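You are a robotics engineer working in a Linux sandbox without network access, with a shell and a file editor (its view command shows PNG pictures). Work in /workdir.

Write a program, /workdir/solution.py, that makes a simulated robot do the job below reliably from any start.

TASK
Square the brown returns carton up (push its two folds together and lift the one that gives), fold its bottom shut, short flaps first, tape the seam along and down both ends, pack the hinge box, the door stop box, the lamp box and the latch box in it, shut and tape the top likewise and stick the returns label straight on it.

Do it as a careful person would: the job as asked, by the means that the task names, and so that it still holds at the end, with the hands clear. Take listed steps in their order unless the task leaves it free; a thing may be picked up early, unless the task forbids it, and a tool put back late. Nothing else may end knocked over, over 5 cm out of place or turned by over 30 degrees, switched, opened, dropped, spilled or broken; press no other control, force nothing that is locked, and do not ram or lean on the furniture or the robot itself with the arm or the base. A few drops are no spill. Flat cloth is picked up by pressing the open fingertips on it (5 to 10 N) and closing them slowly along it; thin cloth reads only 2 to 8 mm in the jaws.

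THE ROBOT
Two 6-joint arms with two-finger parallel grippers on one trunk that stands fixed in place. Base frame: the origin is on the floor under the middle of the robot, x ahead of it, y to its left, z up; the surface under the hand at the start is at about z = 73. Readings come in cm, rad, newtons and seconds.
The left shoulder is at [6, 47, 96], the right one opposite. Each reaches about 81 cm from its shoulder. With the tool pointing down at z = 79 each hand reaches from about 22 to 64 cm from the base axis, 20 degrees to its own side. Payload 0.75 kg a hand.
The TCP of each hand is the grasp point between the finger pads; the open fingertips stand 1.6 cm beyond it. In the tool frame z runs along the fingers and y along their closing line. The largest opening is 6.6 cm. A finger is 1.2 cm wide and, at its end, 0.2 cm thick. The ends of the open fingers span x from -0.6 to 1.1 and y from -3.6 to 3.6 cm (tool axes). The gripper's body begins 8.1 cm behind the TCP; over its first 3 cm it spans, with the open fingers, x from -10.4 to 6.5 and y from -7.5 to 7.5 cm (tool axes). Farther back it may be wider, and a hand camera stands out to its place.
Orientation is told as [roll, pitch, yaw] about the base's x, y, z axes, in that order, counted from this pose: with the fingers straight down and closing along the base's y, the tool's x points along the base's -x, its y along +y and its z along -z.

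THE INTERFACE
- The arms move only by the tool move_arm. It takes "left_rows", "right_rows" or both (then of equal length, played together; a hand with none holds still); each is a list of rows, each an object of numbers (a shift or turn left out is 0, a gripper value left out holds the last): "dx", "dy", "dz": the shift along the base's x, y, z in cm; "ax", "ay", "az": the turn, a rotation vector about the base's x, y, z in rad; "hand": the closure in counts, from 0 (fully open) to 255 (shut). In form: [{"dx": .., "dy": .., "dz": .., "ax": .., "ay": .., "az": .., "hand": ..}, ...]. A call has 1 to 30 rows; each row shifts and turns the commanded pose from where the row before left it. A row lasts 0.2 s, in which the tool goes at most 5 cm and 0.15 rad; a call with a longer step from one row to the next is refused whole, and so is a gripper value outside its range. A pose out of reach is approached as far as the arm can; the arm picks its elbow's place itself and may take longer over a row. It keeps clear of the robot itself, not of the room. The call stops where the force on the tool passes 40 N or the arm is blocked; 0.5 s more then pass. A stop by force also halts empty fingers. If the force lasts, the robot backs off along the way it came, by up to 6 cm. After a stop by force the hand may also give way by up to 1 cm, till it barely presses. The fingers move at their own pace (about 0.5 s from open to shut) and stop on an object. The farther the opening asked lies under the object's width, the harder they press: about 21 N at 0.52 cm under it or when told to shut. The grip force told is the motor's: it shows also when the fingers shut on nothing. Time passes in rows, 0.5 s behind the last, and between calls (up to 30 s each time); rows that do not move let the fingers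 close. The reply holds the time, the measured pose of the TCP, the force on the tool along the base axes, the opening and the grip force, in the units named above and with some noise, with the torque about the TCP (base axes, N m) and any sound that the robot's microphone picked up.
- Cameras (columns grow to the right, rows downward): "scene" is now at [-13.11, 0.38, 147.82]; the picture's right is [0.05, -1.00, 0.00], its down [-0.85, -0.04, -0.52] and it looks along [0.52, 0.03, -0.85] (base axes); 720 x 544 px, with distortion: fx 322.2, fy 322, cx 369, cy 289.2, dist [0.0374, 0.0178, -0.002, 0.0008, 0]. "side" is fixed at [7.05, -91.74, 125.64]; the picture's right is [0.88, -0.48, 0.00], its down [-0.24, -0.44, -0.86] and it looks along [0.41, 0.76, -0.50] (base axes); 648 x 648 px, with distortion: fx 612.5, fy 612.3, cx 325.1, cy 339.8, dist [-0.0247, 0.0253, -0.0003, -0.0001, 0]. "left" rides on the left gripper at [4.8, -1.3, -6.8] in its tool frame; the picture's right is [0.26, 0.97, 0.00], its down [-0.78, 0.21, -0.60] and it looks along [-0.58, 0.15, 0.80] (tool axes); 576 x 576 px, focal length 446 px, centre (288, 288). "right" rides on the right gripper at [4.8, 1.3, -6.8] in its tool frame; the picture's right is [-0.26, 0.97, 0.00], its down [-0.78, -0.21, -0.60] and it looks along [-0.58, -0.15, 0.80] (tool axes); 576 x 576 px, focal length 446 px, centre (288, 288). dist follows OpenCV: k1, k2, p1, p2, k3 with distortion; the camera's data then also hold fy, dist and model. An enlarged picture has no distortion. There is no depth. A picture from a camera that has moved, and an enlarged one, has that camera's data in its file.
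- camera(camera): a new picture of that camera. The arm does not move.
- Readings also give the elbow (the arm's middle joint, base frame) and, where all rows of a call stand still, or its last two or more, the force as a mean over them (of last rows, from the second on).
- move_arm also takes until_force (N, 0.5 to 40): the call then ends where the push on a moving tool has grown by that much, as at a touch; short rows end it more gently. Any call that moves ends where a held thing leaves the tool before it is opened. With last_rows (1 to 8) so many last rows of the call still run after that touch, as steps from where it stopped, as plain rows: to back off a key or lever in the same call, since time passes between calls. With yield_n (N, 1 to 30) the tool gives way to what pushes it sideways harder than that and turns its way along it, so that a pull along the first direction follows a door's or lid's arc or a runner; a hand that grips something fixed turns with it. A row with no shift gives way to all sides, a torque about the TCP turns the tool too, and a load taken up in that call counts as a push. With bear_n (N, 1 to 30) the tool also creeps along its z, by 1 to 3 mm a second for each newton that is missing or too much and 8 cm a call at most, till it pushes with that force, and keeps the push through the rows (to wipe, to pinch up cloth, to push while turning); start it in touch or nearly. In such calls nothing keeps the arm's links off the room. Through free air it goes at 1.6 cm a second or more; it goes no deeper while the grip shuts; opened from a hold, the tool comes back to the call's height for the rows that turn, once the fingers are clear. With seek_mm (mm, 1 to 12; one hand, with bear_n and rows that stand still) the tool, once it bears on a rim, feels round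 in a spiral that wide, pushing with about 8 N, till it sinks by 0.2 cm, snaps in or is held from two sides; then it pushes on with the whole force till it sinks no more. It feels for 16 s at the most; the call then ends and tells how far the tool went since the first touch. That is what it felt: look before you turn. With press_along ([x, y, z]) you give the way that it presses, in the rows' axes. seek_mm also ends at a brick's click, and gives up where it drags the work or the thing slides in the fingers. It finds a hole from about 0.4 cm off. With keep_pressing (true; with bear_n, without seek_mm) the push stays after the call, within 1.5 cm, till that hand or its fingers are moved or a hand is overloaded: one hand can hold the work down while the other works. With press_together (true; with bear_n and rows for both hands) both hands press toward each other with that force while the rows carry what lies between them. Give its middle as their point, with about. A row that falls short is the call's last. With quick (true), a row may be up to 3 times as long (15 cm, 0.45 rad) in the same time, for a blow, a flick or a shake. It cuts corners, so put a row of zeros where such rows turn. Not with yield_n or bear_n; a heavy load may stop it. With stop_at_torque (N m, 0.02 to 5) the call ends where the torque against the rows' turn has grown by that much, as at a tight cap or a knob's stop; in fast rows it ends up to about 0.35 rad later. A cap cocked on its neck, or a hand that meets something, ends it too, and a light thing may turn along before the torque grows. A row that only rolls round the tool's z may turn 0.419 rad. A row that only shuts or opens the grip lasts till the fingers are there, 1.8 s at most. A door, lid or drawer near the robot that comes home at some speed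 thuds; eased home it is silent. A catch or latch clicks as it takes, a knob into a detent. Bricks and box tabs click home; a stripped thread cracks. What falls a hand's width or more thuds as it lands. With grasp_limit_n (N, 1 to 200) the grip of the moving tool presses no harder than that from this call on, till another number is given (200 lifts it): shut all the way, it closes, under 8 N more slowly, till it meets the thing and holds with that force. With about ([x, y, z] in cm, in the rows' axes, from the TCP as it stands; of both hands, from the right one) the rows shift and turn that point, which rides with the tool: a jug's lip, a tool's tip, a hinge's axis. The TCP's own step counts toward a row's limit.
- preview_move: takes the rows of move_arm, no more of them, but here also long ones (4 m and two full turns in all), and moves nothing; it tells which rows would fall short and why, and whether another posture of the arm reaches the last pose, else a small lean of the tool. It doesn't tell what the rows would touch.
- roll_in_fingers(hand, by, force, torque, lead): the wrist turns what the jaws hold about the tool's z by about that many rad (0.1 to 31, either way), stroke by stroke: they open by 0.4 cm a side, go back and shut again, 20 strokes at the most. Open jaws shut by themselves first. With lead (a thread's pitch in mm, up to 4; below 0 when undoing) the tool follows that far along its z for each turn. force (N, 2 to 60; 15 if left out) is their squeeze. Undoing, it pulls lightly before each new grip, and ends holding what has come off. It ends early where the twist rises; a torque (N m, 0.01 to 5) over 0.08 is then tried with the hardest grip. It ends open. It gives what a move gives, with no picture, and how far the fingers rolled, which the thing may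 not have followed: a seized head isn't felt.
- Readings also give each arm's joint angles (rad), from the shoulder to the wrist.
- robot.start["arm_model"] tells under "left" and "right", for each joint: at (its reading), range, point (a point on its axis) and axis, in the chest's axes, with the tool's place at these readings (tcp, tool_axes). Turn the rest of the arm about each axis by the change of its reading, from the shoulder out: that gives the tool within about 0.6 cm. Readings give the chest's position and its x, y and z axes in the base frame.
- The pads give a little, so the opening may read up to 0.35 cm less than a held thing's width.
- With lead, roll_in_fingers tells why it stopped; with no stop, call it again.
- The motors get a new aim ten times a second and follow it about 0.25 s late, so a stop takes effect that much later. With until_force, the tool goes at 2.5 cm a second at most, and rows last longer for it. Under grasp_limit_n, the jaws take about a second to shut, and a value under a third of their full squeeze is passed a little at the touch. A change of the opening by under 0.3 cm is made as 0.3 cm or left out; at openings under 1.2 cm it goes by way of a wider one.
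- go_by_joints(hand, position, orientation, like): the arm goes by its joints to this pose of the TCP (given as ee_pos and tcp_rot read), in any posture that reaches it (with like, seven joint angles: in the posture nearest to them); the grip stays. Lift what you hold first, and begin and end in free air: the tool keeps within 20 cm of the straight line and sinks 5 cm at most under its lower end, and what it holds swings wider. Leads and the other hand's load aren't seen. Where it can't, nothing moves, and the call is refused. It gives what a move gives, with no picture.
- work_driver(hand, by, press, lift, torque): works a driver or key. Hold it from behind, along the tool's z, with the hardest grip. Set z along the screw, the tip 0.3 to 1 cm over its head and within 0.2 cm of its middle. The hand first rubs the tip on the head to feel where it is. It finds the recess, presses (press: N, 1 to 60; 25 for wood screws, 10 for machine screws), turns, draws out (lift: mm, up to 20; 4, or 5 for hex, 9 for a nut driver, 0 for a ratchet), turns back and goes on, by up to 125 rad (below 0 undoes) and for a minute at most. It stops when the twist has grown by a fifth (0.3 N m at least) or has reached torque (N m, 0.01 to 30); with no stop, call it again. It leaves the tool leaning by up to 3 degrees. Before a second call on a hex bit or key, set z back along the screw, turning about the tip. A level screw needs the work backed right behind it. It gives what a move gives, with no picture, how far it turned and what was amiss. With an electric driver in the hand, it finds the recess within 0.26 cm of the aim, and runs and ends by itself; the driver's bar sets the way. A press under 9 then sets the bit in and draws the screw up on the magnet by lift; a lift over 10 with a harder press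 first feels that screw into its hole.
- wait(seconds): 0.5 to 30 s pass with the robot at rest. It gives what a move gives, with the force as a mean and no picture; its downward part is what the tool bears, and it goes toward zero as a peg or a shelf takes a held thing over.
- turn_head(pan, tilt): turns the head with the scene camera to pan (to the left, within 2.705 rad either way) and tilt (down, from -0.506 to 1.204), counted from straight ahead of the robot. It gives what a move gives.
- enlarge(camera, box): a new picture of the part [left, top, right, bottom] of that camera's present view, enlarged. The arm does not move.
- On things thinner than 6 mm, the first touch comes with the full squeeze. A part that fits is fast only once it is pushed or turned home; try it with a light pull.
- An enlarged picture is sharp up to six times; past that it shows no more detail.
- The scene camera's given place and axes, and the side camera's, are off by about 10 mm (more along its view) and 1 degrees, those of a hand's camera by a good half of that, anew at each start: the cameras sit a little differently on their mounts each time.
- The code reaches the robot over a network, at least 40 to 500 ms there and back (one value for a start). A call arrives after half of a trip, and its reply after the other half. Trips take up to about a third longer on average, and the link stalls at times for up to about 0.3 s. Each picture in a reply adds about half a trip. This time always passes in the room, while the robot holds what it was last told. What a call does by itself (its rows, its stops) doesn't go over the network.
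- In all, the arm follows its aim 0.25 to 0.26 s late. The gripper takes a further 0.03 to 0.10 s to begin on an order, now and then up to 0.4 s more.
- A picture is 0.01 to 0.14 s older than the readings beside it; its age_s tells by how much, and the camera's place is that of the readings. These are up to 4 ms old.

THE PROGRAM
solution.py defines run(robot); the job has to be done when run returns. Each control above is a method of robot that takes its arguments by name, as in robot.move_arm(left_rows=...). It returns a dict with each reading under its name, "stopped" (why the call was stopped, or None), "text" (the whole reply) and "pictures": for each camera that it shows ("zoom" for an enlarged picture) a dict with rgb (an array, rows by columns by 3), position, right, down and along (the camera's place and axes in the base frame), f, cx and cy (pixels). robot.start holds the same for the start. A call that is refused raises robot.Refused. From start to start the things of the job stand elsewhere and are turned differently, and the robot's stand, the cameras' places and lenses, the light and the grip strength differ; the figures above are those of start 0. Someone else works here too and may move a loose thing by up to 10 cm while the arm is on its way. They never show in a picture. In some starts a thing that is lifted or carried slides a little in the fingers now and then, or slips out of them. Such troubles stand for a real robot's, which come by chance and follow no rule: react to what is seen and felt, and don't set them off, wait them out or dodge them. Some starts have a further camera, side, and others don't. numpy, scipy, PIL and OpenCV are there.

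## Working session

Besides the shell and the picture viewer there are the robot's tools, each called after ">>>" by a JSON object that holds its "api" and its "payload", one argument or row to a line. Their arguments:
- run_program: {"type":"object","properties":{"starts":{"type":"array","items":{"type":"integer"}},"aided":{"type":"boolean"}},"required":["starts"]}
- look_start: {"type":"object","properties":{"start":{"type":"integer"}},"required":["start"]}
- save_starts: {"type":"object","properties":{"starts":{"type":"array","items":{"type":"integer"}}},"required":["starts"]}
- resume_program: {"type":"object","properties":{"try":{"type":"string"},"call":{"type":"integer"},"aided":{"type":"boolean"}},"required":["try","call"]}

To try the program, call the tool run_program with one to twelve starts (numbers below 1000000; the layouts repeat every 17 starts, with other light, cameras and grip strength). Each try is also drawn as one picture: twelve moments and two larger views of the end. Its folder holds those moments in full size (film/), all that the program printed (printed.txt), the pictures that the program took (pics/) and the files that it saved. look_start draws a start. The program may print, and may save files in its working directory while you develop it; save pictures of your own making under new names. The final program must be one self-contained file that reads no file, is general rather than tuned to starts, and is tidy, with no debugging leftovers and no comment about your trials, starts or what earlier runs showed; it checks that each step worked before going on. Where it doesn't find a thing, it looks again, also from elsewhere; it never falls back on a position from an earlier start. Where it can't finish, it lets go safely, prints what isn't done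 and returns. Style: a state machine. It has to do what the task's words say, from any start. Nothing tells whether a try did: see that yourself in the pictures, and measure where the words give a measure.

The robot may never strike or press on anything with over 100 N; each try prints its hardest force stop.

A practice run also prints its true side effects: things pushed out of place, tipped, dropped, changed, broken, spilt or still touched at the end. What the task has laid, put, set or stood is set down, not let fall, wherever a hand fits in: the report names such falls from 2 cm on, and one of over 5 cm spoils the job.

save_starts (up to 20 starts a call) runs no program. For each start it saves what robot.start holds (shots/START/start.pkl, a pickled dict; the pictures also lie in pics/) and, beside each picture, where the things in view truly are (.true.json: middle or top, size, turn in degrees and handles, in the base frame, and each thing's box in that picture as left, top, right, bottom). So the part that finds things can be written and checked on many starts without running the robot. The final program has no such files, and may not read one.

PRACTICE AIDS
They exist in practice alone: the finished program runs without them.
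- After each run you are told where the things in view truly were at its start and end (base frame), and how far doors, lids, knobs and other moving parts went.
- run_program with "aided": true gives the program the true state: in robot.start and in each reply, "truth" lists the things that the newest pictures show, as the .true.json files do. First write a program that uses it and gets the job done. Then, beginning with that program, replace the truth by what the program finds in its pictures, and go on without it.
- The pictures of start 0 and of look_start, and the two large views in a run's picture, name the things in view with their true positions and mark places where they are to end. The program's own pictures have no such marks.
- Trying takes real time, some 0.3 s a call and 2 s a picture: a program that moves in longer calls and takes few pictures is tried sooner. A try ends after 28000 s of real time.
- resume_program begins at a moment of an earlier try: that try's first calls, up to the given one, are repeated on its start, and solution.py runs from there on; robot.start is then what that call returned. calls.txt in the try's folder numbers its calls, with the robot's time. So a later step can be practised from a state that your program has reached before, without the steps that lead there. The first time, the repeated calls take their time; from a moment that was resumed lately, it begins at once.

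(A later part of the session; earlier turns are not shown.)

```bash
cd /workdir && cat src/b_arms.py
```

```text
# ---------------------------------------------------------------- the arms

class Refusal(Trouble):
    """The robot has refused a call, and nothing has moved."""


class Push(NamedTuple):
    """A pose at which the hand also pushes with a force, at the TCP or at another point."""
    pose: Pose
    force: np.ndarray = np.zeros(3)
    point: np.ndarray = None


class Arms:
    """Moves the soft arms, making up for their sag and friction, and keeps their readings."""

    def __init__(self, robot):
        self.robot, self.reply = robot, robot.start
        self.rng = np.random.default_rng(0)
        self.offset, self.shift, self.aim, self.goal, self.bias = {}, {}, {}, {}, {}
        for hand in HANDS:
            self.correct(hand, np.zeros(6), np.zeros(3))
        self.drift = {h: np.zeros(6) for h in HANDS}
        self.load = {h: np.zeros((0, 4)) for h in HANDS}
        self.weight = {h: (np.zeros(3), 0.0) for h in HANDS}
        self.sounds = ""

    def correct(self, hand, offset, shift):
        """Notes how far an arm's joints and its shoulder are from where the readings put them."""
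        self.offset[hand], self.shift[hand], SHOULDER[hand] = offset, shift, SHOULDER_AS_TOLD[hand] + shift
        self.take_stock(hand)

    def as_read(self, hand, readings):
        """The pose that the robot tells, or has to be told, for these readings of the joints."""
        return forward(hand, readings).shifted(-self.shift[hand])

    def read_pose(self, hand):
        R = Rotation.from_euler("xyz", self.reply[hand + "_tcp_rot"]).as_matrix() @ DOWN
        return Pose(np.array(self.reply[hand + "_ee_pos"], float), R)

    def posture(self, hand):
        return np.delete(np.array(self.reply[hand + "_joint angles"], float), 2) + self.offset[hand]

    def pose(self, hand):
        """Where a hand truly is."""
        q = self.posture(hand)
        return self.read_pose(hand) @ self.as_read(hand, q - self.offset[hand]).inverse() @ forward(hand, q)

    def opening(self, hand):
        return self.reply[hand + "_gripper_width"]

    def force(self, hand):
        return np.array(self.reply[hand + "_force"], float)

    def carry(self, hand, balls=(), middle=np.zeros(3), weight=0.0):
        """Notes the balls round what a hand holds, and its weight."""
        self.load[hand], self.weight[hand] = np.reshape(balls, (-1, 4)), (middle, weight)

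    def carried(self, hand, opening=None):
        return np.vstack([hand_balls(hand, self.opening(hand) if opening is None else opening), self.load[hand]])

    def balls(self, hand):
        return arm_balls(hand, self.posture(hand), self.carried(hand))

    def swept(self, hand, poses):
        """The balls that an arm passes through on its way from where it is through the poses."""
        way = follow(hand, self.posture(hand), poses)
        if way is None:
            raise Trouble(f"the {hand} arm can't follow its way")
        centres, radii = arm_balls(hand, way[::4], self.carried(hand))
        return centres.reshape(-1, 3), np.tile(radii, len(centres))

    def room(self, hand, poses, blocks, opening=JAW, other=None):
        """How well a hand can go through the poses: its least gap, or less where a joint comes near its end."""
        space = Space(hand, self.carried(hand, opening), FURNITURE + list(blocks), other)
        ways = [follow(hand, q, poses[1:]) for q in inverse(hand, poses[0])]
        return max((min(space.room(way), 12 * joint_room(way).min()) for way in ways if way is not None), default=-99)

    def leeway(self, hand, poses):
        """How far the joints stay from their ends, and the wrist from being straight, on the way through the poses."""
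        ways = [follow(hand, q, poses[1:]) for q in inverse(hand, poses[0])]
        return max((min(joint_room(way).min(), abs(way[:, 4]).min()) for way in ways if way is not None), default=-1)

    def call(self, name, **arguments):
        try:
            self.reply = getattr(self.robot, name)(**arguments)
        except self.robot.Refused as refusal:
            raise Refusal(f"{name} was refused: {refusal}")
        self.sounds += " ".join(line for line in self.reply["text"].splitlines() if line.startswith("heard"))
        return self.reply["stopped"] or ("out of reach" if "out of reach" in self.reply["text"] else None)

    def heard(self):
        """The sounds since this was last asked."""
        sounds, self.sounds = self.sounds, ""
        return sounds

    def take_stock(self, hand):
        """Starts afresh from where the hand stands, after a move that the robot ended or steered."""
        self.aim[hand], self.goal[hand] = self.read_pose(hand), Push(self.pose(hand))
        self.bias[hand] = np.zeros(3)

    def commanded(self, hand, q, drift, push):
        """The posture to command so that the arm stands at q, having moved that way, and pushes."""
        weight = weight_torques(hand, q)
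        middle, load = self.weight[hand]
        torques = (joint_torques(hand, q, push.pose.p if push.point is None else push.point, push.force)
                   + joint_torques(hand, q, push.pose.at(middle), load * Z))
        return q - self.offset[hand] - SAG * weight + drift * (FRICTION + LOAD_FRICTION * abs(weight)) + torques / STIFFNESS

    def commands(self, hand, pushes):
        q = nearest_posture(hand, self.goal[hand].pose, self.posture(hand))
        q, drift, out = self.posture(hand) if q is None else q, self.drift[hand], []
        for push in pushes:
            last, q = q, nearest_posture(hand, push.pose, q)
            if q is None or joint_room(q) < -0.03 and abs(q[4]) > 0.35:
                raise Trouble(f"the {hand} arm can't reach {push.pose.p.round()}")
            drift = np.clip(drift + (q - last) / 0.003, -1, 1)
            command = self.commanded(hand, q, drift, push)
            command[2] = max(command[2], 0.3)
            out.append(self.as_read(hand, command).shifted(self.bias[hand]))
        return out, drift

    def move(self, left=None, right=None, step=2.0, twist=0.09, grip=None, rest=0, **options):
        """Moves the hands in step along straight ways through poses or pushes; tells why it ended early."""
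        ways = {h: [w] if isinstance(w, tuple) else list(w) for h, w in zip(HANDS, (left, right)) if w is not None}
        count = max(map(len, ways.values()))
        last, fine = {h: self.goal[h] for h in ways}, {h: [] for h in ways}
        for i in range(count):
            goals = {h: w[min(i, len(w) - 1)] for h, w in ways.items()}
            goals = {h: g if isinstance(g, Push) else Push(g) for h, g in goals.items()}
            n = max(max(steps_needed(last[h].pose, g.pose, step, twist), int(norm(g.force - last[h].force) / 4))
                    for h, g in goals.items())
            for h, g in goals.items():
                for share in np.arange(1, n + 1) / n:
                    pose = last[h].pose.toward(g.pose, share)
                    point = None if g.point is None else pose.at(g.pose.local(g.point))
                    fine[h].append(Push(pose, last[h].force + share * (g.force - last[h].force), point))
            last = goals
        planned = {h: self.commands(h, fine[h] + fine[h][-1:] * rest) for h in ways}
        for h in ways:
            self.goal[h], self.drift[h] = last[h], planned[h][1]
        return self.send({h: planned[h][0] for h in ways}, grip or {}, options)

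    def send(self, aims, grip, options):
        rows = {h: [] for h in aims}
        for i in range(len(next(iter(aims.values())))):
            n = max(steps_needed(self.aim[h], aims[h][i], 4.5, 0.14) for h in aims)
            for h in aims:
                old, self.aim[h] = self.aim[h], aims[h][i]
                values = np.r_[self.aim[h].p - old.p, log(self.aim[h].R @ old.R.T)] / n
                rows[h] += [row(values, grip.get(h))] * n
        for i in range(0, len(rows[h]), 30):
            stop = self.call("move_arm", **{h + "_rows": r[i:i + 30] for h, r in rows.items()}, **options)
            if stop or "bear_n" in options:
                for h in aims:
                    self.take_stock(h)
            if stop:
                return stop
        return None

    def glide(self, left=None, right=None, **options):
        """Like move, for ways on which nothing should stop the hands."""
        stop = self.move(left, right, **options)
        if stop:
            raise Trouble(f"a move ended early: {stop}")

    def error(self, hand):
        """How far the TCP, or the point that pushes, still has to go."""
        pose, _, point = self.goal[hand]
        local = np.zeros(3) if point is None else pose.local(point)
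        return pose.at(local) - self.pose(hand).at(local)

    def steer(self, hand, across):
        """Makes up, from the next move on, for what the hand is off in one direction."""
        self.bias[hand] = self.bias[hand] + 0.7 * np.clip(self.error(hand) @ across, -0.8, 0.8) * across

    def settle(self, *hands, tolerance=0.25, tries=2, limit=2.0, free=None):
        """Corrects what is left between the hands and their goals, except along the free direction."""
        for _ in range(tries):
            off = {h: self.error(h) if free is None else self.error(h) - free * (self.error(h) @ free) for h in hands}
            off = {h: e for h, e in off.items() if norm(e) > tolerance}
            if not off:
                break
            for h, e in off.items():
                bias = self.bias[h] + e
                self.bias[h] = bias * min(1, limit / norm(bias))
            self.glide(**{h: self.goal[h] for h in off})

    def reach(self, left=None, right=None, tolerance=0.25, **options):
        self.glide(left, right, **options)
        self.settle(*(h for h, way in zip(HANDS, (left, right)) if way is not None), tolerance=tolerance)

    def press(self, hand, pose, force, point=None, within=2.0):
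        """Pushes on from a pose till the hand bears with the force; gives the pose at which it does."""
        way, gone = unit(force), 0.0
        for _ in range(8):
            shift = gone * way
            self.glide(**{hand: Push(pose.shifted(shift), force, None if point is None else point + shift)}, step=0.5)
            ahead = -self.error(hand) @ way
            gone += ahead
            if abs(ahead) < 0.12:
                return pose.shifted(gone * way)
            if gone > within:
                break
        raise Trouble(f"the {hand} hand finds nothing to press on")

    def track(self, hand, pushes, tolerance=0.5, tries=2, limit=2.5):
        """Goes through pushes one by one, and pushes harder or less where the hand stays off them."""
        for push in pushes:
            self.glide(**{hand: push}, step=1.5)
            self.settle(hand, tolerance=tolerance, tries=tries, limit=limit)

    def rise(self, hand, by):
        self.glide(**{hand: raised(hand, self.pose(hand), by, self.posture(hand))})

    def grip(self, hand, opening, limit=200):
        """Sets the jaws to an opening, or shuts them with a force up to the limit; gives the opening reached."""
        self.call("move_arm", **{hand + "_rows": [{"hand": closure(opening)}]}, grasp_limit_n=limit)
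        return self.opening(hand)

    def wait(self, seconds=0.5):
        self.call("wait", seconds=seconds)

    def postures_for(self, hand, poses, gently):
        """The postures at the first pose from which the rest can be followed, the best one first."""
        rated, now = [], self.posture(hand)
        for q in inverse(hand, poses[0]):
            way = follow(hand, q, poses[1:])
            if way is not None and joint_room(way).min() > 0:
                jump = abs(np.diff(way, axis=0)).max(initial=0)
                effort = abs(q - now).sum() + 3 * (q[4] * now[4] < 0) * gently
                cost = 0.3 * max(jump - 0.3, 0) + (0.06 if gently else 0.02) * effort
                rated.append((min(joint_room(way).min(), 0.4) - cost, q))
        return [q for _, q in sorted(rated, key=lambda r: -r[0])]

    def travel(self, hand, poses, blocks, gently=False):
        """Takes a hand round the blocks to the first pose, in a posture that suits the later ones."""
        poses = [poses] if isinstance(poses, Pose) else poses
        goals = self.postures_for(hand, poses, gently)
        if not goals:
            raise Trouble(f"the {hand} arm has no posture for {poses[0].p.round()}")
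        self.go_to(hand, goals, blocks, gently)

    def go_to(self, hand, goals, blocks, gently=False):
        space = Space(hand, self.carried(hand), FURNITURE + list(blocks), self.balls(LEFT if hand == RIGHT else RIGHT))
        self.bias[hand] = np.zeros(3)
        for goal, margin in itertools.product(goals, (2.5, 1.2, 4)):
            path = space.path(self.posture(hand), goal, self.rng, margin)
            try:
                if path is not None:
                    return self.pass_through(hand, path, gently)
            except Refusal:
                continue
        raise Trouble(f"the {hand} arm has no free way to {forward(hand, goal).p.round()}")

    def pass_through(self, hand, path, gently):
        for start, end in zip([self.posture(hand)] + path, path):
            way = np.linspace(start, end, int(abs(end - start).max() / 0.1) + 2)
            if gently and abs(way[:, 4]).min() > 0.2:
                self.glide(**{hand: [forward(hand, q) for q in way[1:]]}, step=4, twist=0.12)
                continue
            stops = np.linspace(start, end, int(abs(end - start).max() / (0.6 if gently else 1.3)) + 2)[1:-1]
            for q in [*stops[abs(stops[:, 4]) > 0.25], end]:
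                self.swing(hand, q)

    def swing(self, hand, q):
        drift, goal = np.clip((q - self.posture(hand)) / 0.02, -1, 1), Push(forward(hand, q))
        command = np.clip(self.commanded(hand, q, drift, goal), LOWEST, HIGHEST)
        aim = self.as_read(hand, command)
        stop = self.call("go_by_joints", hand=hand, position=aim.p.tolist(), like=np.insert(command, 2, 0).tolist(),
                         orientation=Rotation.from_matrix(aim.R @ DOWN).as_euler("xyz").tolist())
        self.aim[hand], self.goal[hand], self.drift[hand] = aim, goal, drift
        if stop:
            self.take_stock(hand)
            raise Trouble(f"the {hand} arm was stopped on its way: {stop}")

    def middle(self):
        return (self.pose(LEFT).p + self.pose(RIGHT).p) / 2

    def carry_between(self, frames, force):
        """Both hands press toward each other while the point between them moves as the frames do."""
        frames, rest = frames[:31], frames[30:]
        about, rows = (self.read_pose(LEFT).p + self.read_pose(RIGHT).p) / 2, {}
        for hand in HANDS:
            held, postures = frames[0].inverse() @ self.pose(hand), [self.posture(hand)]
            for frame in frames[1:]:
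                postures.append(nearest_posture(hand, frame @ held, postures[-1]))
                if postures[-1] is None:
                    raise Trouble(f"the {hand} arm can't follow the carry")
            read = [self.as_read(hand, q - self.offset[hand]) for q in postures]
            point = read[0].local(about)
            rows[hand] = [row(np.r_[b.at(point) - a.at(point), log(b.R @ a.R.T)]) for a, b in zip(read, read[1:])]
        stop = self.call("move_arm", left_rows=rows[LEFT], right_rows=rows[RIGHT], bear_n=force, press_together=True,
                         about=(about - self.read_pose(RIGHT).p).tolist())
        for hand in HANDS:
            self.take_stock(hand)
        if stop:
            raise Trouble(f"the carry ended early: {stop}")
        if len(rest) > 1:
            self.carry_between(rest, force)


def closure(opening):
    return int(np.clip(255 * (1 - opening / JAW), 0, 255))


def row(values, opening=None):
    out = dict(zip(("dx", "dy", "dz", "ax", "ay", "az"), map(float, values)))
    return out if opening is None else {**out, "hand": closure(opening)}
```

```bash
cd /workdir && sed -n 130,336p src/a_base.py; ls runs/113_start38 runs/113_start38/pics | head -20; tail -3 runs/113_start38/printed.txt
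```

```text
FRICTION = np.array([4.3, 5.5, 8.5, 4, 3.2, 6.5]) / 1000
LOAD_FRICTION = np.array([0, 0.9, 0, 0, 0, 0]) / 1000
DOWN = np.diag([-1.0, 1, -1])


def spin(axis, angle):
    i, j = (axis + 1) % 3, (axis + 2) % 3
    R = np.zeros(np.shape(angle) + (3, 3))
    R[..., axis, axis] = 1
    R[..., i, i] = R[..., j, j] = np.cos(angle)
    R[..., j, i] = np.sin(angle)
    R[..., i, j] = -R[..., j, i]
    return R


def links(hand, q):
    """Elbow, wrist and the axes behind each joint, for one posture or many."""
    q = q * MIRROR[hand]
    frames = list(itertools.accumulate((spin(a, q[..., j]) for j, a in enumerate((2, 1, 1, 2, 1, 2))), np.matmul))
    elbow = SHOULDER[hand] + frames[1] @ np.array([6, 0, 30.0])
    return elbow, elbow + 30 * frames[2][..., 2], frames


def forward(hand, q):
    _, wrist, frames = links(hand, q)
    return Pose(wrist + 20 * frames[5][..., 2], frames[5])


def inverse(hand, pose):
    """Both postures for a pose, whatever the joints' ranges; none where it is too far."""
    w = pose.p - 20 * pose.R[:, 2] - SHOULDER[hand]
    d, upper = norm(w), np.hypot(6, 30)
    if not 2 < d < upper + 29.99:
        return []
    bend = np.arctan2(6, 30)
    q1 = np.arctan2(w[1], w[0])
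    q2 = np.arctan2(np.hypot(w[0], w[1]), w[2]) - np.arccos((upper ** 2 + d * d - 900) / (2 * upper * d)) - bend
    q3 = np.pi - np.arccos((upper ** 2 + 900 - d * d) / (60 * upper)) + bend
    M = (spin(2, q1) @ spin(1, q2 + q3)).T @ pose.R
    return [MIRROR[hand] * [q1, q2, q3, np.arctan2(s * M[1, 2], s * M[0, 2]), s * np.arccos(np.clip(M[2, 2], -1, 1)),
                            np.arctan2(s * M[2, 1], -s * M[2, 0])] for s in (1, -1)]


def joint_room(q):
    return np.minimum(q - LOWEST, HIGHEST - q).min(-1)


def reaches(hand, pose):
    return any(joint_room(q) > 0.12 for q in inverse(hand, pose))


def nearest_posture(hand, pose, q):
    """The posture for a pose that the arm comes to from q without a jump."""
    options = [q + wrap(s - q, 2 * np.pi) for s in inverse(hand, pose)]
    return min(options, key=lambda s: abs(s - q).sum(), default=None)


def between(start, poses, step, twist):
    """The straight way through the poses, in short steps."""
    out = []
    for goal in poses:
        n = steps_needed(start, goal, step, twist)
        out += [start.toward(goal, (i + 1) / n) for i in range(n)]
        start = goal
    return out


def steps_needed(a, b, step, twist):
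    return max(1, int(np.ceil(max(norm(b.p - a.p) / step, norm(log(b.R @ a.R.T)) / twist) - 1e-6)))


def follow(hand, q, poses):
    """The postures along the straight way through the poses; None where it leaves the arm's reach."""
    out = [q]
    for pose in between(forward(hand, q), poses, 2, 0.08):
        out.append(nearest_posture(hand, pose, out[-1]))
        if out[-1] is None:
            return None
    return np.array(out)


def raised(hand, pose, by, q=None):
    """A pose lifted straight up, and leant outward as little as the wrist needs (coming from q, if given)."""
    top = pose.shifted(by * Z)
    axis = unit(np.cross(top.p - SHOULDER[hand], Z))
    for lean in (0, 8, 16, 28, 45):
        leant = top.turned(axis, lean, top.p)
        ways = [follow(hand, start, [leant]) for start in (inverse(hand, leant) if q is None else [q])]
        if any(way is not None and joint_room(way[-1]) > 0.05 for way in ways):
            return leant
    return top


def joint_torques(hand, q, point, force):
    elbow, wrist, frames = links(hand, q)
    origins = np.array([SHOULDER[hand]] * 2 + [elbow] + [wrist] * 3)
    directions = np.array([R[:, a] for R, a in zip(frames, (2, 1, 1, 2, 1, 2))]) * MIRROR[hand][:, None]
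    return np.cross(directions, (point - origins) / 100) @ force


def weight_torques(hand, q):
    elbow, wrist, frames = links(hand, q)
    index = np.arange(6)
    return (joint_torques(hand, q, wrist + frames[5] @ [-1.5, 0, 10], -10 * Z)
            + joint_torques(hand, q, (elbow + wrist) / 2, -8 * Z) * (index < 3)
            + joint_torques(hand, q, (elbow + SHOULDER[hand]) / 2, -6 * Z) * (index < 2))


# ---------------------------------------------------------------- keeping clear

class Block(NamedTuple):
    pose: Pose
    half: np.ndarray


def block(centre, size, az=0.0):
    return Block(Pose(np.asarray(centre, float), turn(Z, az)), np.asarray(size, float) / 2)


FURNITURE = [block((60, 0, BENCH - 10), (120, 240, 20)), block((-3, 0, 73.3), (40, 124, 20))]


def hand_balls(hand, opening):
    """Balls (x, y, z, radius) round the gripper in the tool frame."""
    y = opening / 2
    balls = [(x, s * (y + dy), z, r) for s in (1, -1) for x, dy, z, r in (
        (0.1, 0.1, 1.1, 0.6), (0, 0.4, -0.6, 1.1), (0, 0.8, -2.8, 1.7), (0, 1.3, -5.6, 2.3))]
    balls += [(x, y, -9.4, 1.9) for x in (-1.9, 1.3) for y in (-5.9, -3, 0, 3, 5.9)]
    balls += [(5.2, 1.4 if hand == RIGHT else -1.4, -7.9, 1.7), (-8.8, 0, -12, 3.3), (-5, 0, -12.5, 2.5)]
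    balls += [(0, 0, z, 3.8) for z in (-13.5, -17, -21)]
    return np.array(balls)


def arm_balls(hand, q, carried):
    """Centres and radii of the balls round an arm, for one posture or many."""
    elbow, wrist, frames = links(hand, q)
    R = frames[5]
    centres = (wrist + 20 * R[..., 2])[..., None, :] + carried[:, :3] @ np.swapaxes(R, -1, -2)
    share = np.linspace(0, 0.85, 6)[:, None]
    fore = elbow[..., None, :] + share * (wrist - elbow)[..., None, :]
    upper = elbow[..., None, :] + share[1:4] * (SHOULDER[hand] - elbow)[..., None, :]
    return np.concatenate([centres, fore, upper], -2), np.r_[carried[:, 3], [3.6] * 9]


class Space:
    """What one arm has to keep clear of."""

    def __init__(self, hand, carried, blocks, other=None):
        self.hand, self.carried, self.other = hand, carried, other
        self.origins = np.array([b.pose.p for b in blocks])
        self.axes = np.array([b.pose.R for b in blocks])
        self.halves = np.array([b.half for b in blocks])

    def gaps(self, q):
        """The balls' centres, and the gap from each ball to each obstacle."""
        centres, radii = arm_balls(self.hand, q, self.carried)
        out = abs(np.einsum("...bi,bij->...bj", centres[..., None, :] - self.origins, self.axes)) - self.halves
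        gaps = norm(np.maximum(out, 0)) + np.minimum(out.max(-1), 0)
        if self.other is not None:
            apart = (norm(centres[..., None, :] - self.other[0]) - self.other[1]).min(-1)
            gaps = np.concatenate([gaps, apart[..., None]], -1)
        return centres, gaps - radii[:, None]

    def room(self, q):
        """The least gap, but for that between the fingers and the bench."""
        gaps = self.gaps(q)[1]
        gaps[..., :8, 0] = np.inf
        return gaps.min()

    def path(self, start, goal, rng, margin=2.5):
        """Postures to pass on straight joint moves from start to goal, or None."""
        ends = [self.gaps(start), self.gaps(goal)]

        def free(a, b):
            q = np.linspace(a, b, int(abs(b - a) @ [30, 30, 25, 10, 12, 8]) + 3)
            for part in (q[::5], q):
                centres, gaps = self.gaps(part)
                need = np.minimum(*(g + 0.2 * norm(centres - c)[..., None] - 0.6 for c, g in ends))
                if (gaps < np.minimum(need, margin)).any():
                    return False
            return True

        def length(*way):
            return sum(norm((b - a) * [3, 3, 2, 1, 1, 0.7]) for a, b in zip(way, way[1:]))

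        if free(start, goal):
            return [goal]
        firsts, lasts = [], []
        lifted = [nearest_posture(self.hand, raised(self.hand, forward(self.hand, q), by, q), q)
                  for q in (start, goal) for by in (6, 12, 18)]
        for spread in (0.12, 0.25, 0.45, 0.8):
            vias = start + rng.uniform(-0.1, 1.1, (120, 1)) * (goal - start)
            vias += spread * (rng.normal(size=vias.shape) * [0.7, 0.5, 0.7, 1, 1, 1] - [0, 0.5, 0, 0, 0, 0])
            vias = np.array([q for q in lifted if q is not None and spread < 0.2] + list(vias))
            if start[4] * goal[4] > 0:
                vias = vias[vias[:, 4] * np.sign(goal[4]) > min(0.35, abs(start[4]), abs(goal[4]))]
            for via in sorted(vias[joint_room(vias) > 0.1], key=lambda v: length(start, v, goal)):
                first, last = free(start, via), free(via, goal)
                if first and last:
                    return [via, goal]
                firsts += [via] * first
                lasts += [via] * last
            pairs = sorted(itertools.product(firsts, lasts), key=lambda ab: length(start, *ab, goal))
            for a, b in pairs[:150]:
                if free(a, b):
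                    return [a, b, goal]
        return None
runs/113_start38:
calls.txt
film
film.png
pics
printed.txt
solution.py

runs/113_start38/pics:
000_left.json
000_left.png
000_right.json
000_right.png
000_scene.json
000_scene.png
000_side.json
000_side.png
007_scene.json
007_scene.png
008_zoom.json
recover: the tape gun is nowhere to be seen
recover: the tape gun is nowhere to be seen
Not done: squaring the carton up and shutting and taping its bottom; turning it over; packing the boxes; shutting and taping its top; sticking the label on.
```

```bash
cd /workdir && for s in 38 42 45 50; do echo == $s; wc -l runs/113_start$s/calls.txt; awk '{print $1,$2,$4}' runs/113_start$s/calls.txt | awk '{if($3!=p){if(p!="")printf "%s-%s:%s(%s) ",a,b,substr(p,1,2),t; a=$1;t=$2}; b=$1;p=$3} END{print a"-"b":"p}' | tail -c 1100; done; cat dev/pics.py; cat runs/113_start38/pics/008_zoom.json | head -c 600; cat src/c_things.py | sed -n 85,160p
```

```text
== 38
916 runs/113_start38/calls.txt
) 850-851:en(1259.8) 852-852:tu(1263.8) 853-853:wa(1265.3) 854-854:ca(1265.7) 855-856:en(1266.3) 857-857:tu(1269.9) 858-858:wa(1271.3) 859-859:ca(1271.7) 860-860:en(1272.3) 861-861:tu(1274.5) 862-862:wa(1275.9) 863-863:ca(1276.4) 864-864:en(1277.0) 865-866:ca(1277.7) 867-867:tu(1280.8) 868-868:wa(1282.2) 869-869:ca(1282.7) 870-870:en(1283.3) 871-871:ca(1284.1) 872-875:en(1284.9) 876-876:tu(1292.5) 877-877:wa(1294.0) 878-878:ca(1294.4) 879-880:en(1295.0) 881-881:tu(1299.2) 882-882:wa(1300.6) 883-883:ca(1301.2) 884-885:en(1301.8) 886-886:tu(1305.2) 887-887:wa(1306.7) 888-888:ca(1307.1) 889-889:en(1307.8) 890-890:tu(1309.9) 891-891:wa(1311.3) 892-892:ca(1311.7) 893-893:en(1312.3) 894-894:tu(1314.4) 895-895:wa(1315.8) 896-896:ca(1316.2) 897-897:en(1316.8) 898-898:tu(1318.9) 899-899:wa(1320.3)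 900-900:ca(1320.8) 901-901:en(1321.3) 902-902:tu(1323.5) 903-903:wa(1325.0) 904-904:ca(1325.5) 905-905:en(1326.2) 906-906:tu(1328.3) 907-907:wa(1329.8) 908-908:ca(1330.3) 909-909:en(1330.9) 910-911:ca(1331.6) 912-912:tu(1334.7) 913-913:wa(1336.2) 914-914:ca(1336.6) 915-915:en(1337.2) 916-916:camera
== 42
1006 runs/113_start42/calls.txt
1492.3) 891-891:mo(1498.7) 892-893:go(1500.5) 894-894:en(1502.6) 895-897:mo(1504.5) 898-899:en(1508.0) 900-900:mo(1510.3) 901-902:go(1512.2) 903-903:en(1514.5) 904-910:mo(1516.1) 911-912:en(1534.9) 913-913:mo(1537.0) 914-914:en(1537.5) 915-919:mo(1538.7) 920-921:en(1549.7) 922-926:mo(1551.8) 927-927:en(1558.2) 928-928:mo(1560.8) 929-930:en(1561.1) 931-932:mo(1564.2) 933-934:go(1567.7) 935-936:mo(1570.7) 937-938:en(1572.6) 939-941:mo(1575.1) 942-942:en(1580.0) 943-943:mo(1583.6) 944-944:en(1583.9) 945-945:mo(1587.6) 946-946:en(1587.8) 947-947:mo(1591.7) 948-948:en(1592.0) 949-953:mo(1594.0) 954-954:en(1604.3) 955-955:mo(1608.6) 956-956:en(1608.8) 957-957:mo(1613.1) 958-958:en(1613.4) 959-959:mo(1617.6) 960-960:en(1617.9) 961-963:mo(1622.2) 964-964:go(1640.4) 965-968:mo(1644.5) 969-969:en(1655.8) 970-975:mo(1658.4) 976-977:go(1668.4) 978-983:en(1670.6) 984-984:mo(1676.6) 985-986:go(1678.5) 987-987:en(1680.6) 988-990:mo(1682.5) 991-992:en(1686.0) 993-993:mo(1688.2) 994-995:go(1690.2) 996-996:en(1694.8) 997-1002:mo(1696.5) 1003-1003:go(1711.4) 1004-1004:mo(1718.7) 1005-1006:go_by_joints
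== 45
958 runs/113_start45/calls.txt
772-773:go(1191.7) 774-774:en(1193.3) 775-780:mo(1194.7) 781-782:en(1210.5) 783-785:mo(1212.3) 786-786:en(1214.2) 787-791:mo(1215.3) 792-793:en(1225.3) 794-799:mo(1227.1) 800-800:en(1233.4) 801-801:mo(1235.9) 802-803:en(1236.0) 804-805:mo(1238.6) 806-807:go(1241.7) 808-810:mo(1244.7) 811-812:en(1247.5) 813-814:mo(1249.4) 815-815:en(1252.8) 816-816:mo(1256.4) 817-817:en(1256.6) 818-818:mo(1260.0) 819-819:en(1260.2) 820-820:mo(1263.8) 821-821:en(1264.0) 822-830:mo(1266.2) 831-831:go(1288.9) 832-833:mo(1295.7) 834-835:go(1298.8) 836-845:en(1300.4) 846-846:mo(1307.5) 847-853:en(1307.6) 854-854:mo(1312.2) 855-861:en(1312.3) 862-862:mo(1316.6) 863-869:en(1316.7) 870-870:mo(1321.0) 871-877:en(1321.2) 878-878:mo(1325.5) 879-885:en(1325.7) 886-886:mo(1330.0) 887-893:en(1330.2) 894-894:mo(1334.5) 895-901:en(1334.7) 902-902:mo(1339.0) 903-909:en(1339.2) 910-910:mo(1343.6) 911-917:en(1343.8) 918-918:mo(1348.1) 919-925:en(1348.3) 926-926:mo(1352.5) 927-933:en(1352.7) 934-934:mo(1356.9) 935-941:en(1357.1) 942-942:mo(1361.3) 943-949:en(1361.5) 950-950:mo(1365.7) 951-957:en(1365.9) 958-958:move_arm
== 50
748 runs/113_start50/calls.txt
906.5) 606-609:mo(908.1) 610-610:en(918.6) 611-612:go(920.6) 613-613:mo(923.0) 614-614:go(925.0) 615-615:en(925.1) 616-619:mo(926.9) 620-620:wa(933.5) 621-621:en(933.6) 622-622:mo(935.5) 623-623:go(937.6) 624-624:en(937.7) 625-625:mo(939.4) 626-627:go(941.0) 628-628:en(942.7) 629-634:mo(944.3) 635-635:en(955.9) 636-636:mo(957.3) 637-638:go(958.6) 639-639:en(959.9) 640-648:mo(961.3) 649-649:en(968.5) 650-650:mo(970.1) 651-651:go(971.9) 652-658:mo(973.0) 659-660:go(983.1) 661-661:en(984.5) 662-667:mo(986.1) 668-668:en(994.1) 669-682:mo(995.6) 683-683:go(1010.4) 684-685:en(1010.5) 686-686:mo(1013.4) 687-688:go(1015.4) 689-689:en(1017.4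) 690-697:mo(1018.9) 698-699:en(1037.7) 700-700:mo(1039.5) 701-701:en(1039.6) 702-706:mo(1040.6) 707-708:en(1050.3) 709-714:mo(1052.0) 715-715:en(1058.0) 716-716:mo(1060.4) 717-718:en(1060.5) 719-720:mo(1062.8) 721-721:go(1066.7) 722-724:mo(1067.7) 725-726:en(1070.2) 727-728:mo(1071.8) 729-729:en(1075.2) 730-730:mo(1078.6) 731-731:en(1078.7) 732-732:mo(1082.1) 733-733:en(1082.2) 734-734:mo(1085.8) 735-735:en(1085.9) 736-744:mo(1087.9) 745-748:go_by_joints
# pics.py cols width RUN:n,n,n ... -> v/a.png
import sys,pickle,glob,os
sys.path.insert(0,'/workdir'); from mont import mont
def pk(path):
    L=[]
    with open(path,'rb') as f:
        while True:
            try: L.append(pickle.load(f))
            except EOFError: return L
ims=[];lab=[]
for a in sys.argv[3:]:
    r,ns=a.split(':'); d=sorted(glob.glob(f'/workdir/runs/{r}'))[0]
    S=pk(d+'/shots.pkl'); F=sorted(glob.glob(d+'/pics/*.png'),key=lambda f:int(os.path.basename(f).split('_')[0]))[-len(S):]
    P={s['n']:f for f,s in zip(F,S)}
    for n in ns.split(','):
        if '-' in n: k=[m for m in P if int(n.split('-')[0])<=m<=int(n.split('-')[1])]
        else: k=[min(P,key=lambda m:abs(m-int(n)))]
        for m in k: ims.append(P[m]); lab.append(f'{r[-7:]} {m}')
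mont(ims,'/workdir/v/a.png',int(sys.argv[1]),int(sys.argv[2]),lab)
{"position": [-11.71, -1.84, 148.0], "right": [-0.198, -0.9802, 0.0], "down": [-0.7681, 0.1551, -0.6213], "along": [0.609, -0.123, -0.7836], "f": 1583.1, "cx": -169.6, "cy": 220.4, "age_s": 0.043}

def carton_panels(v):
    """Middles and axes (along, across, outward) of the 4 walls and 8 flaps, for one carton or many, on the bench."""
    c, s, zero = cos(v[..., 4]), sin(v[..., 4]), np.zeros_like(v[..., 4])
    d, side = np.stack([c, s, zero], -1), np.stack([-s, c, zero], -1)
    e, m, u = (np.broadcast_to(a, d.shape) for a in (X, Y, Z))
    along, out, up = np.stack([e, e, d, d], -2), np.stack([-m, m, side, -side], -2), np.stack([u] * 4, -2)
    wall = np.stack([-WIDE * d, WIDE * d, -LONG * e, LONG * e], -2) / 2 + CARD / 2 * out
    middles, frames = [wall], [np.stack([along, up, out], -1)]
    for end, angle in ((up, v[..., 5:9, None]), (-up, v[..., 9:13, None])):
        across = cos(angle) * end - sin(angle) * out
        middles.append(wall + WALL[:, None] / 2 * end + FLAP / 2 * across)
        frames.append(np.stack([along, across, cos(angle) * out + sin(angle) * end], -1))
    R = spin(2, np.radians(v[..., 2])) @ spin(0, np.radians(v[..., 3]))
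    middles, frames = np.concatenate(middles, -2) @ np.swapaxes(R, -1, -2), R[..., None, :, :] @ np.concatenate(frames, -3)
    lowest = (middles[..., 2] - (abs(frames[..., 2, :]) * PANEL_HALVES).sum(-1)).min(-1)
    return middles + np.stack([v[..., 0], v[..., 1], BENCH - lowest], -1)[..., None, :], frames


BOXES = {"hinge box": (6.4, 4.0, 3.0), "door stop box": (6.0, 4.0, 4.0), "lamp box": (5.0, 4.4, 5.8),
         "latch box": (6.6, 3.6, 3.4)}
BOX_COLOURS = dict(zip(BOXES, ("blue", "green", "yellow", "red")))
TRAY, TRAY_FLOOR = (20.0, 15.0, 1.2), 0.4
FEEDER, LABEL, LABEL_AHEAD = (11.8, 12.0, 7.5), (11.4, 7.6), 2.6

# The tape gun's frame lies in the middle of its handle: x toward the head, y to the side of the roll.
GUN_HEIGHT, GUN_WEIGHT, GUN_MIDDLE = 2.9, 4.0, np.array([11.5, 1.8, 0])
ROLL, ROLL_RADIUS = np.array([13.1, 2.8, 0]), 5.4
ROLLER, ROLLER_RADIUS = np.array([23.5, -3.3, 0]), 1.2
GUN_BALLS = np.array([(-4.5, 0, 0, 1.9), (-1.5, 0, 0, 1.9), (*ROLL, 5.9), (19.5, -1, 0, 3), (22.8, -2.4, 1.4, 2),
                      (22.8, -2.4, -1.4, 2)])


def standing(foot, size):
    """The block of a thing that stands on the origin of its frame."""
    return Block(foot.shifted(size[2] / 2 * Z), np.array(size) / 2)


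def tray_under(boxes):
    """Where to look for the tray in which the boxes stand side by side."""
    yaw = azimuth(sum(heading(2 * azimuth(box.pose.R[:, 0])) for box in boxes)) / 2
    return Pose(level(np.mean([box.pose.p for box in boxes], 0)) + BENCH * Z, turn(Z, yaw))


def gun_blocks(gun):
    parts = [block((0, 0, -0.65), (12, 2, 4.5)), block((20, -1.5, 0), (9, 5, 5.8))]
    parts += [block(ROLL, (10.6, 5.3, 5.4), az) for az in (0, 60, 120)]
    return [Block(gun @ part.pose, part.half) for part in parts]


def feeder_blocks(label):
    """The feeder under a label, whose x points away from the edge that stands free."""
    return [Block(label @ Pose(np.array([LABEL_AHEAD, 0, -FEEDER[2] / 2]), np.eye(3)), np.array(FEEDER) / 2),
            Block(label, np.array([*LABEL, 0.2]) / 2)]


def board_block(gun):
    """Where the leaning board with the leaflet may stand: beyond the tape gun's head."""
    return Block(placing((-5, 0, -25), (max(59, gun.p[0] + 25.5), -20, BENCH), turn(Y, 15)), np.array([5, 30, 25.0]))


def clearances(points, blocks):
    """Each point's distance from the nearest block; below 0 inside one."""
    out = np.array([abs(b.pose.local(points)) - b.half for b in blocks])
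    return (norm(np.maximum(out, 0)) + np.minimum(out.max(-1), 0)).min(0)


def gap_between(points, blocks):
    return clearances(points, blocks).min()


def outline(blocks):
    """Points along the edges of the blocks."""
    rim = np.concatenate([np.linspace(a, b, 6, endpoint=False) for a, b in zip(CORNERS, np.roll(CORNERS, -1, 0))])
    return np.concatenate([b.pose.at(np.c_[rim * b.half[:2], np.zeros(len(rim))]) for b in blocks])
```

View /workdir/runs/113_start50/film.png

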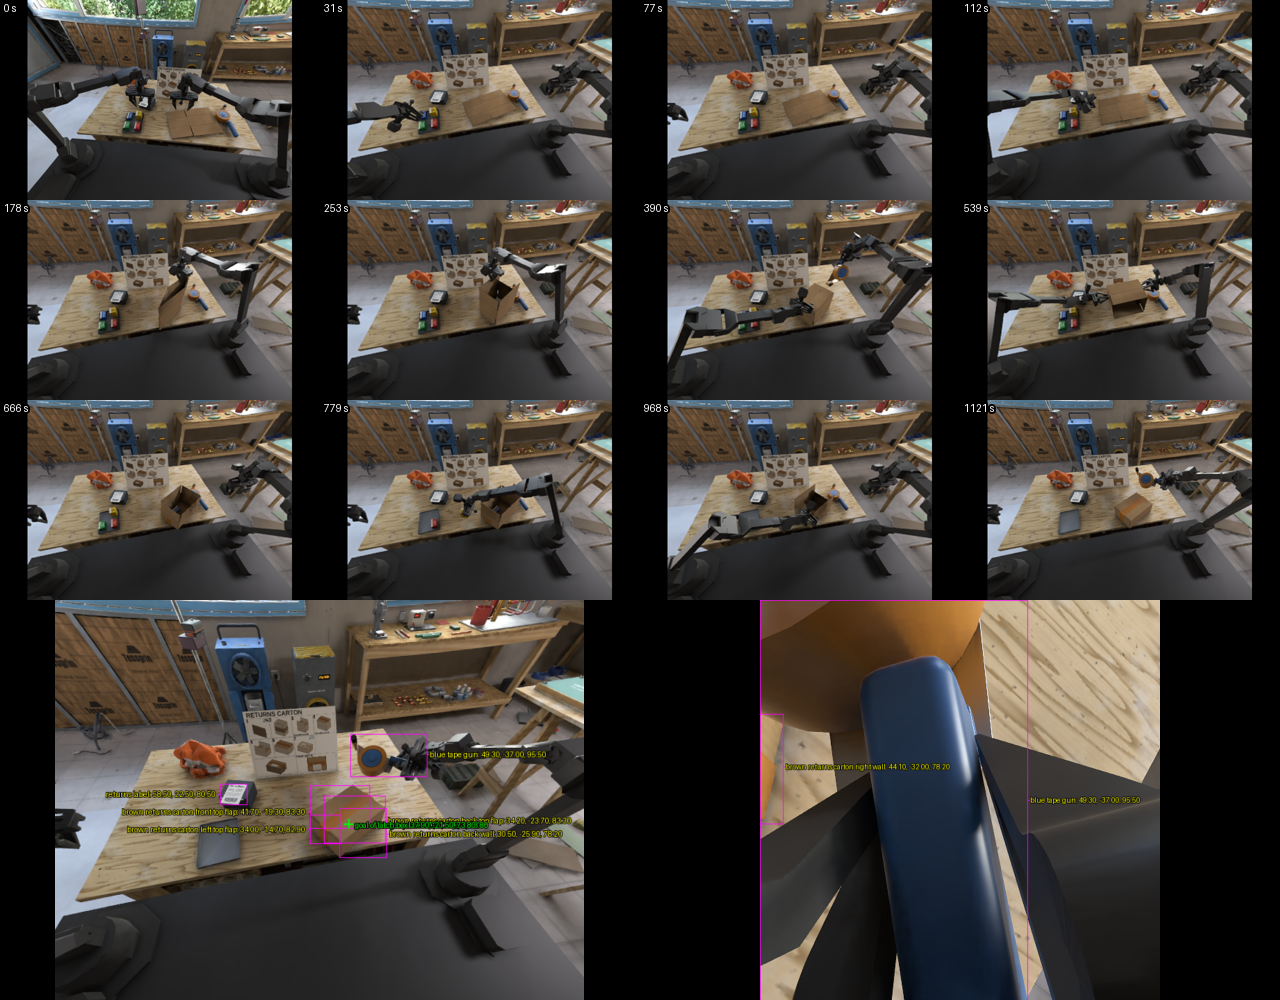

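```bash
cd /workdir && grep -h "refused" runs/*/log.txt | sed 's/[-0-9.]\+/N/g' | sort | uniq -c | sort -rn | head -20; grep -n "refused go_by" runs/10[0-9]*/log.txt runs/09[5-9]*/log.txt | cut -c1-230 | tail -20; tail -12 runs/113_start50/calls.txt; tail -8 runs/113_start42/calls.txt; sed -n 112,131p src/a_base.py
```

```text
      2 <run_path>NTrouble: go_by_joints was refused: it found no way there; nothing moved
      2     raise Trouble(f"{name} was refused: {refusal}")
737 1088.7 s move_arm
738 1089.5 s move_arm
739 1091.5 s move_arm
740 1094.2 s move_arm
741 1100.8 s move_arm
742 1103.1 s move_arm
743 1104.5 s move_arm
744 1105.9 s move_arm
745 1109.9 s go_by_joints
746 1111.2 s go_by_joints
747 1112.5 s go_by_joints
748 1113.9 s go_by_joints
999 1699.1 s move_arm
1000 1703.3 s move_arm
1001 1706.1 s move_arm
1002 1708.8 s move_arm
1003 1711.4 s go_by_joints
1004 1718.7 s move_arm
1005 1720.5 s go_by_joints
1006 1722.3 s go_by_joints
    """The pose with axes R whose local point lies at the given one."""
    return Pose(np.asarray(point, float) - R @ np.asarray(local, float), R)


def tip(point, R, side=0, opening=JAW):
    """The pose with the fingertips' middle, or with one fingertip, at a point."""
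    return placing((0, side * opening / 2, 1.6), point, R)


# ---------------------------------------------------------------- arm model

SHOULDER_AS_TOLD = {LEFT: np.array([6, 47, 96.0]), RIGHT: np.array([6, -47, 96.0])}
SHOULDER = dict(SHOULDER_AS_TOLD)
MIRROR = {LEFT: np.array([-1, 1, 1, -1, 1, -1]), RIGHT: np.ones(6)}
LOWEST = np.array([-3.05, -1.81, 0.3, -3.02, -1.8, -3.02])
HIGHEST = np.array([3.05, 1.2, 3.05, 3.02, 2.16, 3.02])
STIFFNESS = np.array([85, 270, 200, 55, 75, 22.0])
SAG = np.array([0, 2.7, 1.9, 10, 7.5, 0]) / 1000
FRICTION = np.array([4.3, 5.5, 8.5, 4, 3.2, 6.5]) / 1000
LOAD_FRICTION = np.array([0, 0.9, 0, 0, 0, 0]) / 1000
```

```bash
cd /workdir && grep -h -B3 -A3 "held thing left\|slipped out" runs/10[0-4]*/log.txt runs/09[5-9]*/log.txt | cut -c1-200 | grep -v "^--" | tail -70
```

```text
   ! 791 1277.3 ['stopped in row 1 (right hand): the held thing left the tool; the commanded pose is now the measured one']
== fold_far_flap n=793 t=1280.1
    carton n=797 (38.9,-21.8) yaw -56 roll 0 th 90.6 N-0 F-2 L96 R98  q0.85 
    carton n=804 (38.2,-22.4) yaw -58 roll 0 th 90.2 N0 F91 L91 R96  q0.79 
    carton n=384 (38.1,-20.2) yaw -55 roll 0 th 88.5 N1 F-7 L50 R48  q0.85 
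    carton n=395 (38.4,-20.5) yaw -55 roll 0 th 88.3 N1 F-7 L99 R47  q0.76 
== crease_right_flap n=395 t=499.9
   ! 401 509.9 ['stopped in row 1 (right hand): the held thing left the tool; the commanded pose is now the measured one']
== fold_far_flap n=403 t=512.0
    carton n=407 (38.3,-20.2) yaw -56 roll 0 th 88.6 N1 F-7 L96 R95  q0.71 
    carton n=414 (36.8,-21.7) yaw -65 roll 0 th 90.6 N2 F90 L90 R94  q0.72 
    carton n=202 (38.0,-20.3) yaw -56 roll 0 th 89.2 N2 F-4 L54 R49  q0.78 
    carton n=208 (38.0,-20.5) yaw -55 roll 0 th 89.2 N2 F-4 L100 R48  q0.74 
== crease_right_flap n=208 t=362.2
   ! 214 373.9 ['stopped in row 1 (right hand): the held thing left the tool; the commanded pose is now the measured one']
== fold_far_flap n=216 t=377.0
    carton n=220 (37.3,-20.2) yaw -56 roll 0 th 88.5 N3 F-6 L98 R89  q0.69 
    carton n=227 (35.7,-22.4) yaw -65 roll 0 th 90.7 N3 F90 L89 R93  q0.76 
    carton n=774 (38.2,-21.3) yaw -56 roll 0 th 91.5 N1 F-3 L59 R45  q0.73 
    carton n=780 (38.2,-21.4) yaw -56 roll 0 th 90.7 N2 F-4 L97 R44  q0.75 
== crease_right_flap n=780 t=1463.0
   ! 785 1473.4 ['stopped in row 1 (right hand): the held thing left the tool; the commanded pose is now the measured one']
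   ! 786 1474.5 ['stopped in row 1 (right hand): the held thing left the tool; the commanded pose is now the measured one']
== fold_far_flap n=788 t=1477.6
    carton n=792 (38.2,-21.0) yaw -56 roll 0 th 91.2 N-0 F-3 L94 R91  q0.85 
    carton n=799 (37.4,-21.7) yaw -59 roll 0 th 91.2 N1 F90 L91 R92  q0.75 
    carton n=205 (38.4,-20.8) yaw -56 roll 0 th 88.3 N-0 F-6 L54 R48  q0.80 
    carton n=214 (38.5,-21.0) yaw -56 roll 0 th 88.7 N-0 F-6 L98 R48  q0.76 
== crease_right_flap n=214 t=305.4
   ! 220 315.8 ['stopped in row 1 (right hand): the held thing left the tool; the commanded pose is now the measured one']
== fold_far_flap n=222 t=318.1
    carton n=226 (38.3,-20.6) yaw -56 roll 0 th 89.5 N-1 F-6 L97 R95  q0.69 
    carton n=233 (37.0,-21.9) yaw -64 roll 0 th 90.7 N0 F91 L91 R93  q0.75 
    carton n=331 (37.9,-20.0) yaw -55 roll 0 th 88.1 N1 F-4 L55 R47  q0.77 
    carton n=340 (37.8,-19.9) yaw -54 roll 0 th 89.4 N-1 F-3 L100 R47  q0.55 
== crease_right_flap n=340 t=443.3
   ! 346 452.1 ['stopped in row 1 (right hand): the held thing left the tool; the commanded pose is now the measured one']
== fold_far_flap n=348 t=454.4
    carton n=352 (37.3,-19.9) yaw -56 roll 0 th 89.8 N1 F-4 L104 R88  q0.75 
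    carton n=359 (35.9,-21.9) yaw -65 roll 0 th 90.8 N2 F90 L89 R90  q0.72 
    carton n=286 (38.0,-20.1) yaw -55 roll 0 th 87.5 N1 F-4 L54 R47  q0.76 
    carton n=294 (37.9,-20.1) yaw -54 roll 0 th 87.3 N0 F-4 L101 R47  q0.62 
== crease_right_flap n=294 t=494.5
   ! 299 504.9 ['stopped in row 1 (right hand): the held thing left the tool; the commanded pose is now the measured one']
== fold_far_flap n=302 t=509.5
    carton n=306 (37.1,-19.7) yaw -56 roll 0 th 90.6 N1 F-3 L99 R91  q0.68 
    carton n=313 (35.9,-21.5) yaw -63 roll 0 th 91.5 N1 F89 L90 R93  q0.63 
    carton n=989 (38.5,-21.5) yaw -55 roll 0 th 90.2 N1 F-3 L61 R49  q0.71 ERR (-0.3 0.1 -0.0 -0.0 0.0 2.3 -1.6 18.1 -0.4) up -0.1
    carton n=995 (38.4,-21.5) yaw -55 roll 0 th 90.1 N2 F-3 L95 R49  q0.76 
== crease_right_flap n=995 t=1721.9
   ! 1001 1733.2 ['stopped in row 1 (right hand): the held thing left the tool; the commanded pose is now the measured one']
   ! 1002 1734.5 ['stopped in row 1 (right hand): the held thing left the tool; the commanded pose is now the measured one']
== fold_far_flap n=1004 t=1737.5
    carton n=1008 (38.3,-21.2) yaw -55 roll 0 th 89.9 N-1 F-2 L93 R92  q0.88 
    carton n=1015 (37.8,-21.9) yaw -58 roll 0 th 90.2 N1 F90 L82 R94  q0.76 
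    carton n=346 (38.6,-18.5) yaw -55 roll 0 th 88.6 N1 F-5 L51 R47  q0.73 
    carton n=356 (38.8,-18.9) yaw -55 roll 0 th 88.0 N2 F-6 L102 R46  q0.65 
== crease_right_flap n=356 t=486.5
   ! 362 495.3 ['stopped in row 1 (right hand): the held thing left the tool; the commanded pose is now the measured one']
== fold_far_flap n=364 t=497.6
    carton n=368 (38.4,-18.3) yaw -54 roll 0 th 88.5 N2 F-5 L99 R88  q0.61 
    carton n=375 (37.0,-20.1) yaw -63 roll 0 th 90.8 N1 F91 L90 R92  q0.72 
    carton n=906 (38.5,-19.1) yaw -55 roll 0 th 89.8 N2 F-3 L54 R44  q0.67 
    carton n=913 (38.3,-18.8) yaw -55 roll 0 th 88.8 N2 F-3 L94 R42  q0.74 
== crease_right_flap n=913 t=1217.7
   ! 918 1226.2 ['stopped in row 1 (right hand): the held thing left the tool; the commanded pose is now the measured one']
   ! 919 1227.2 ['stopped in row 1 (right hand): the held thing left the tool; the commanded pose is now the measured one']
== fold_far_flap n=921 t=1229.5
    carton n=925 (38.0,-18.4) yaw -55 roll 0 th 89.8 N0 F-3 L92 R92  q0.75 
    carton n=932 (37.7,-18.9) yaw -58 roll 0 th 90.5 N1 F90 L91 R93  q0.83 
```

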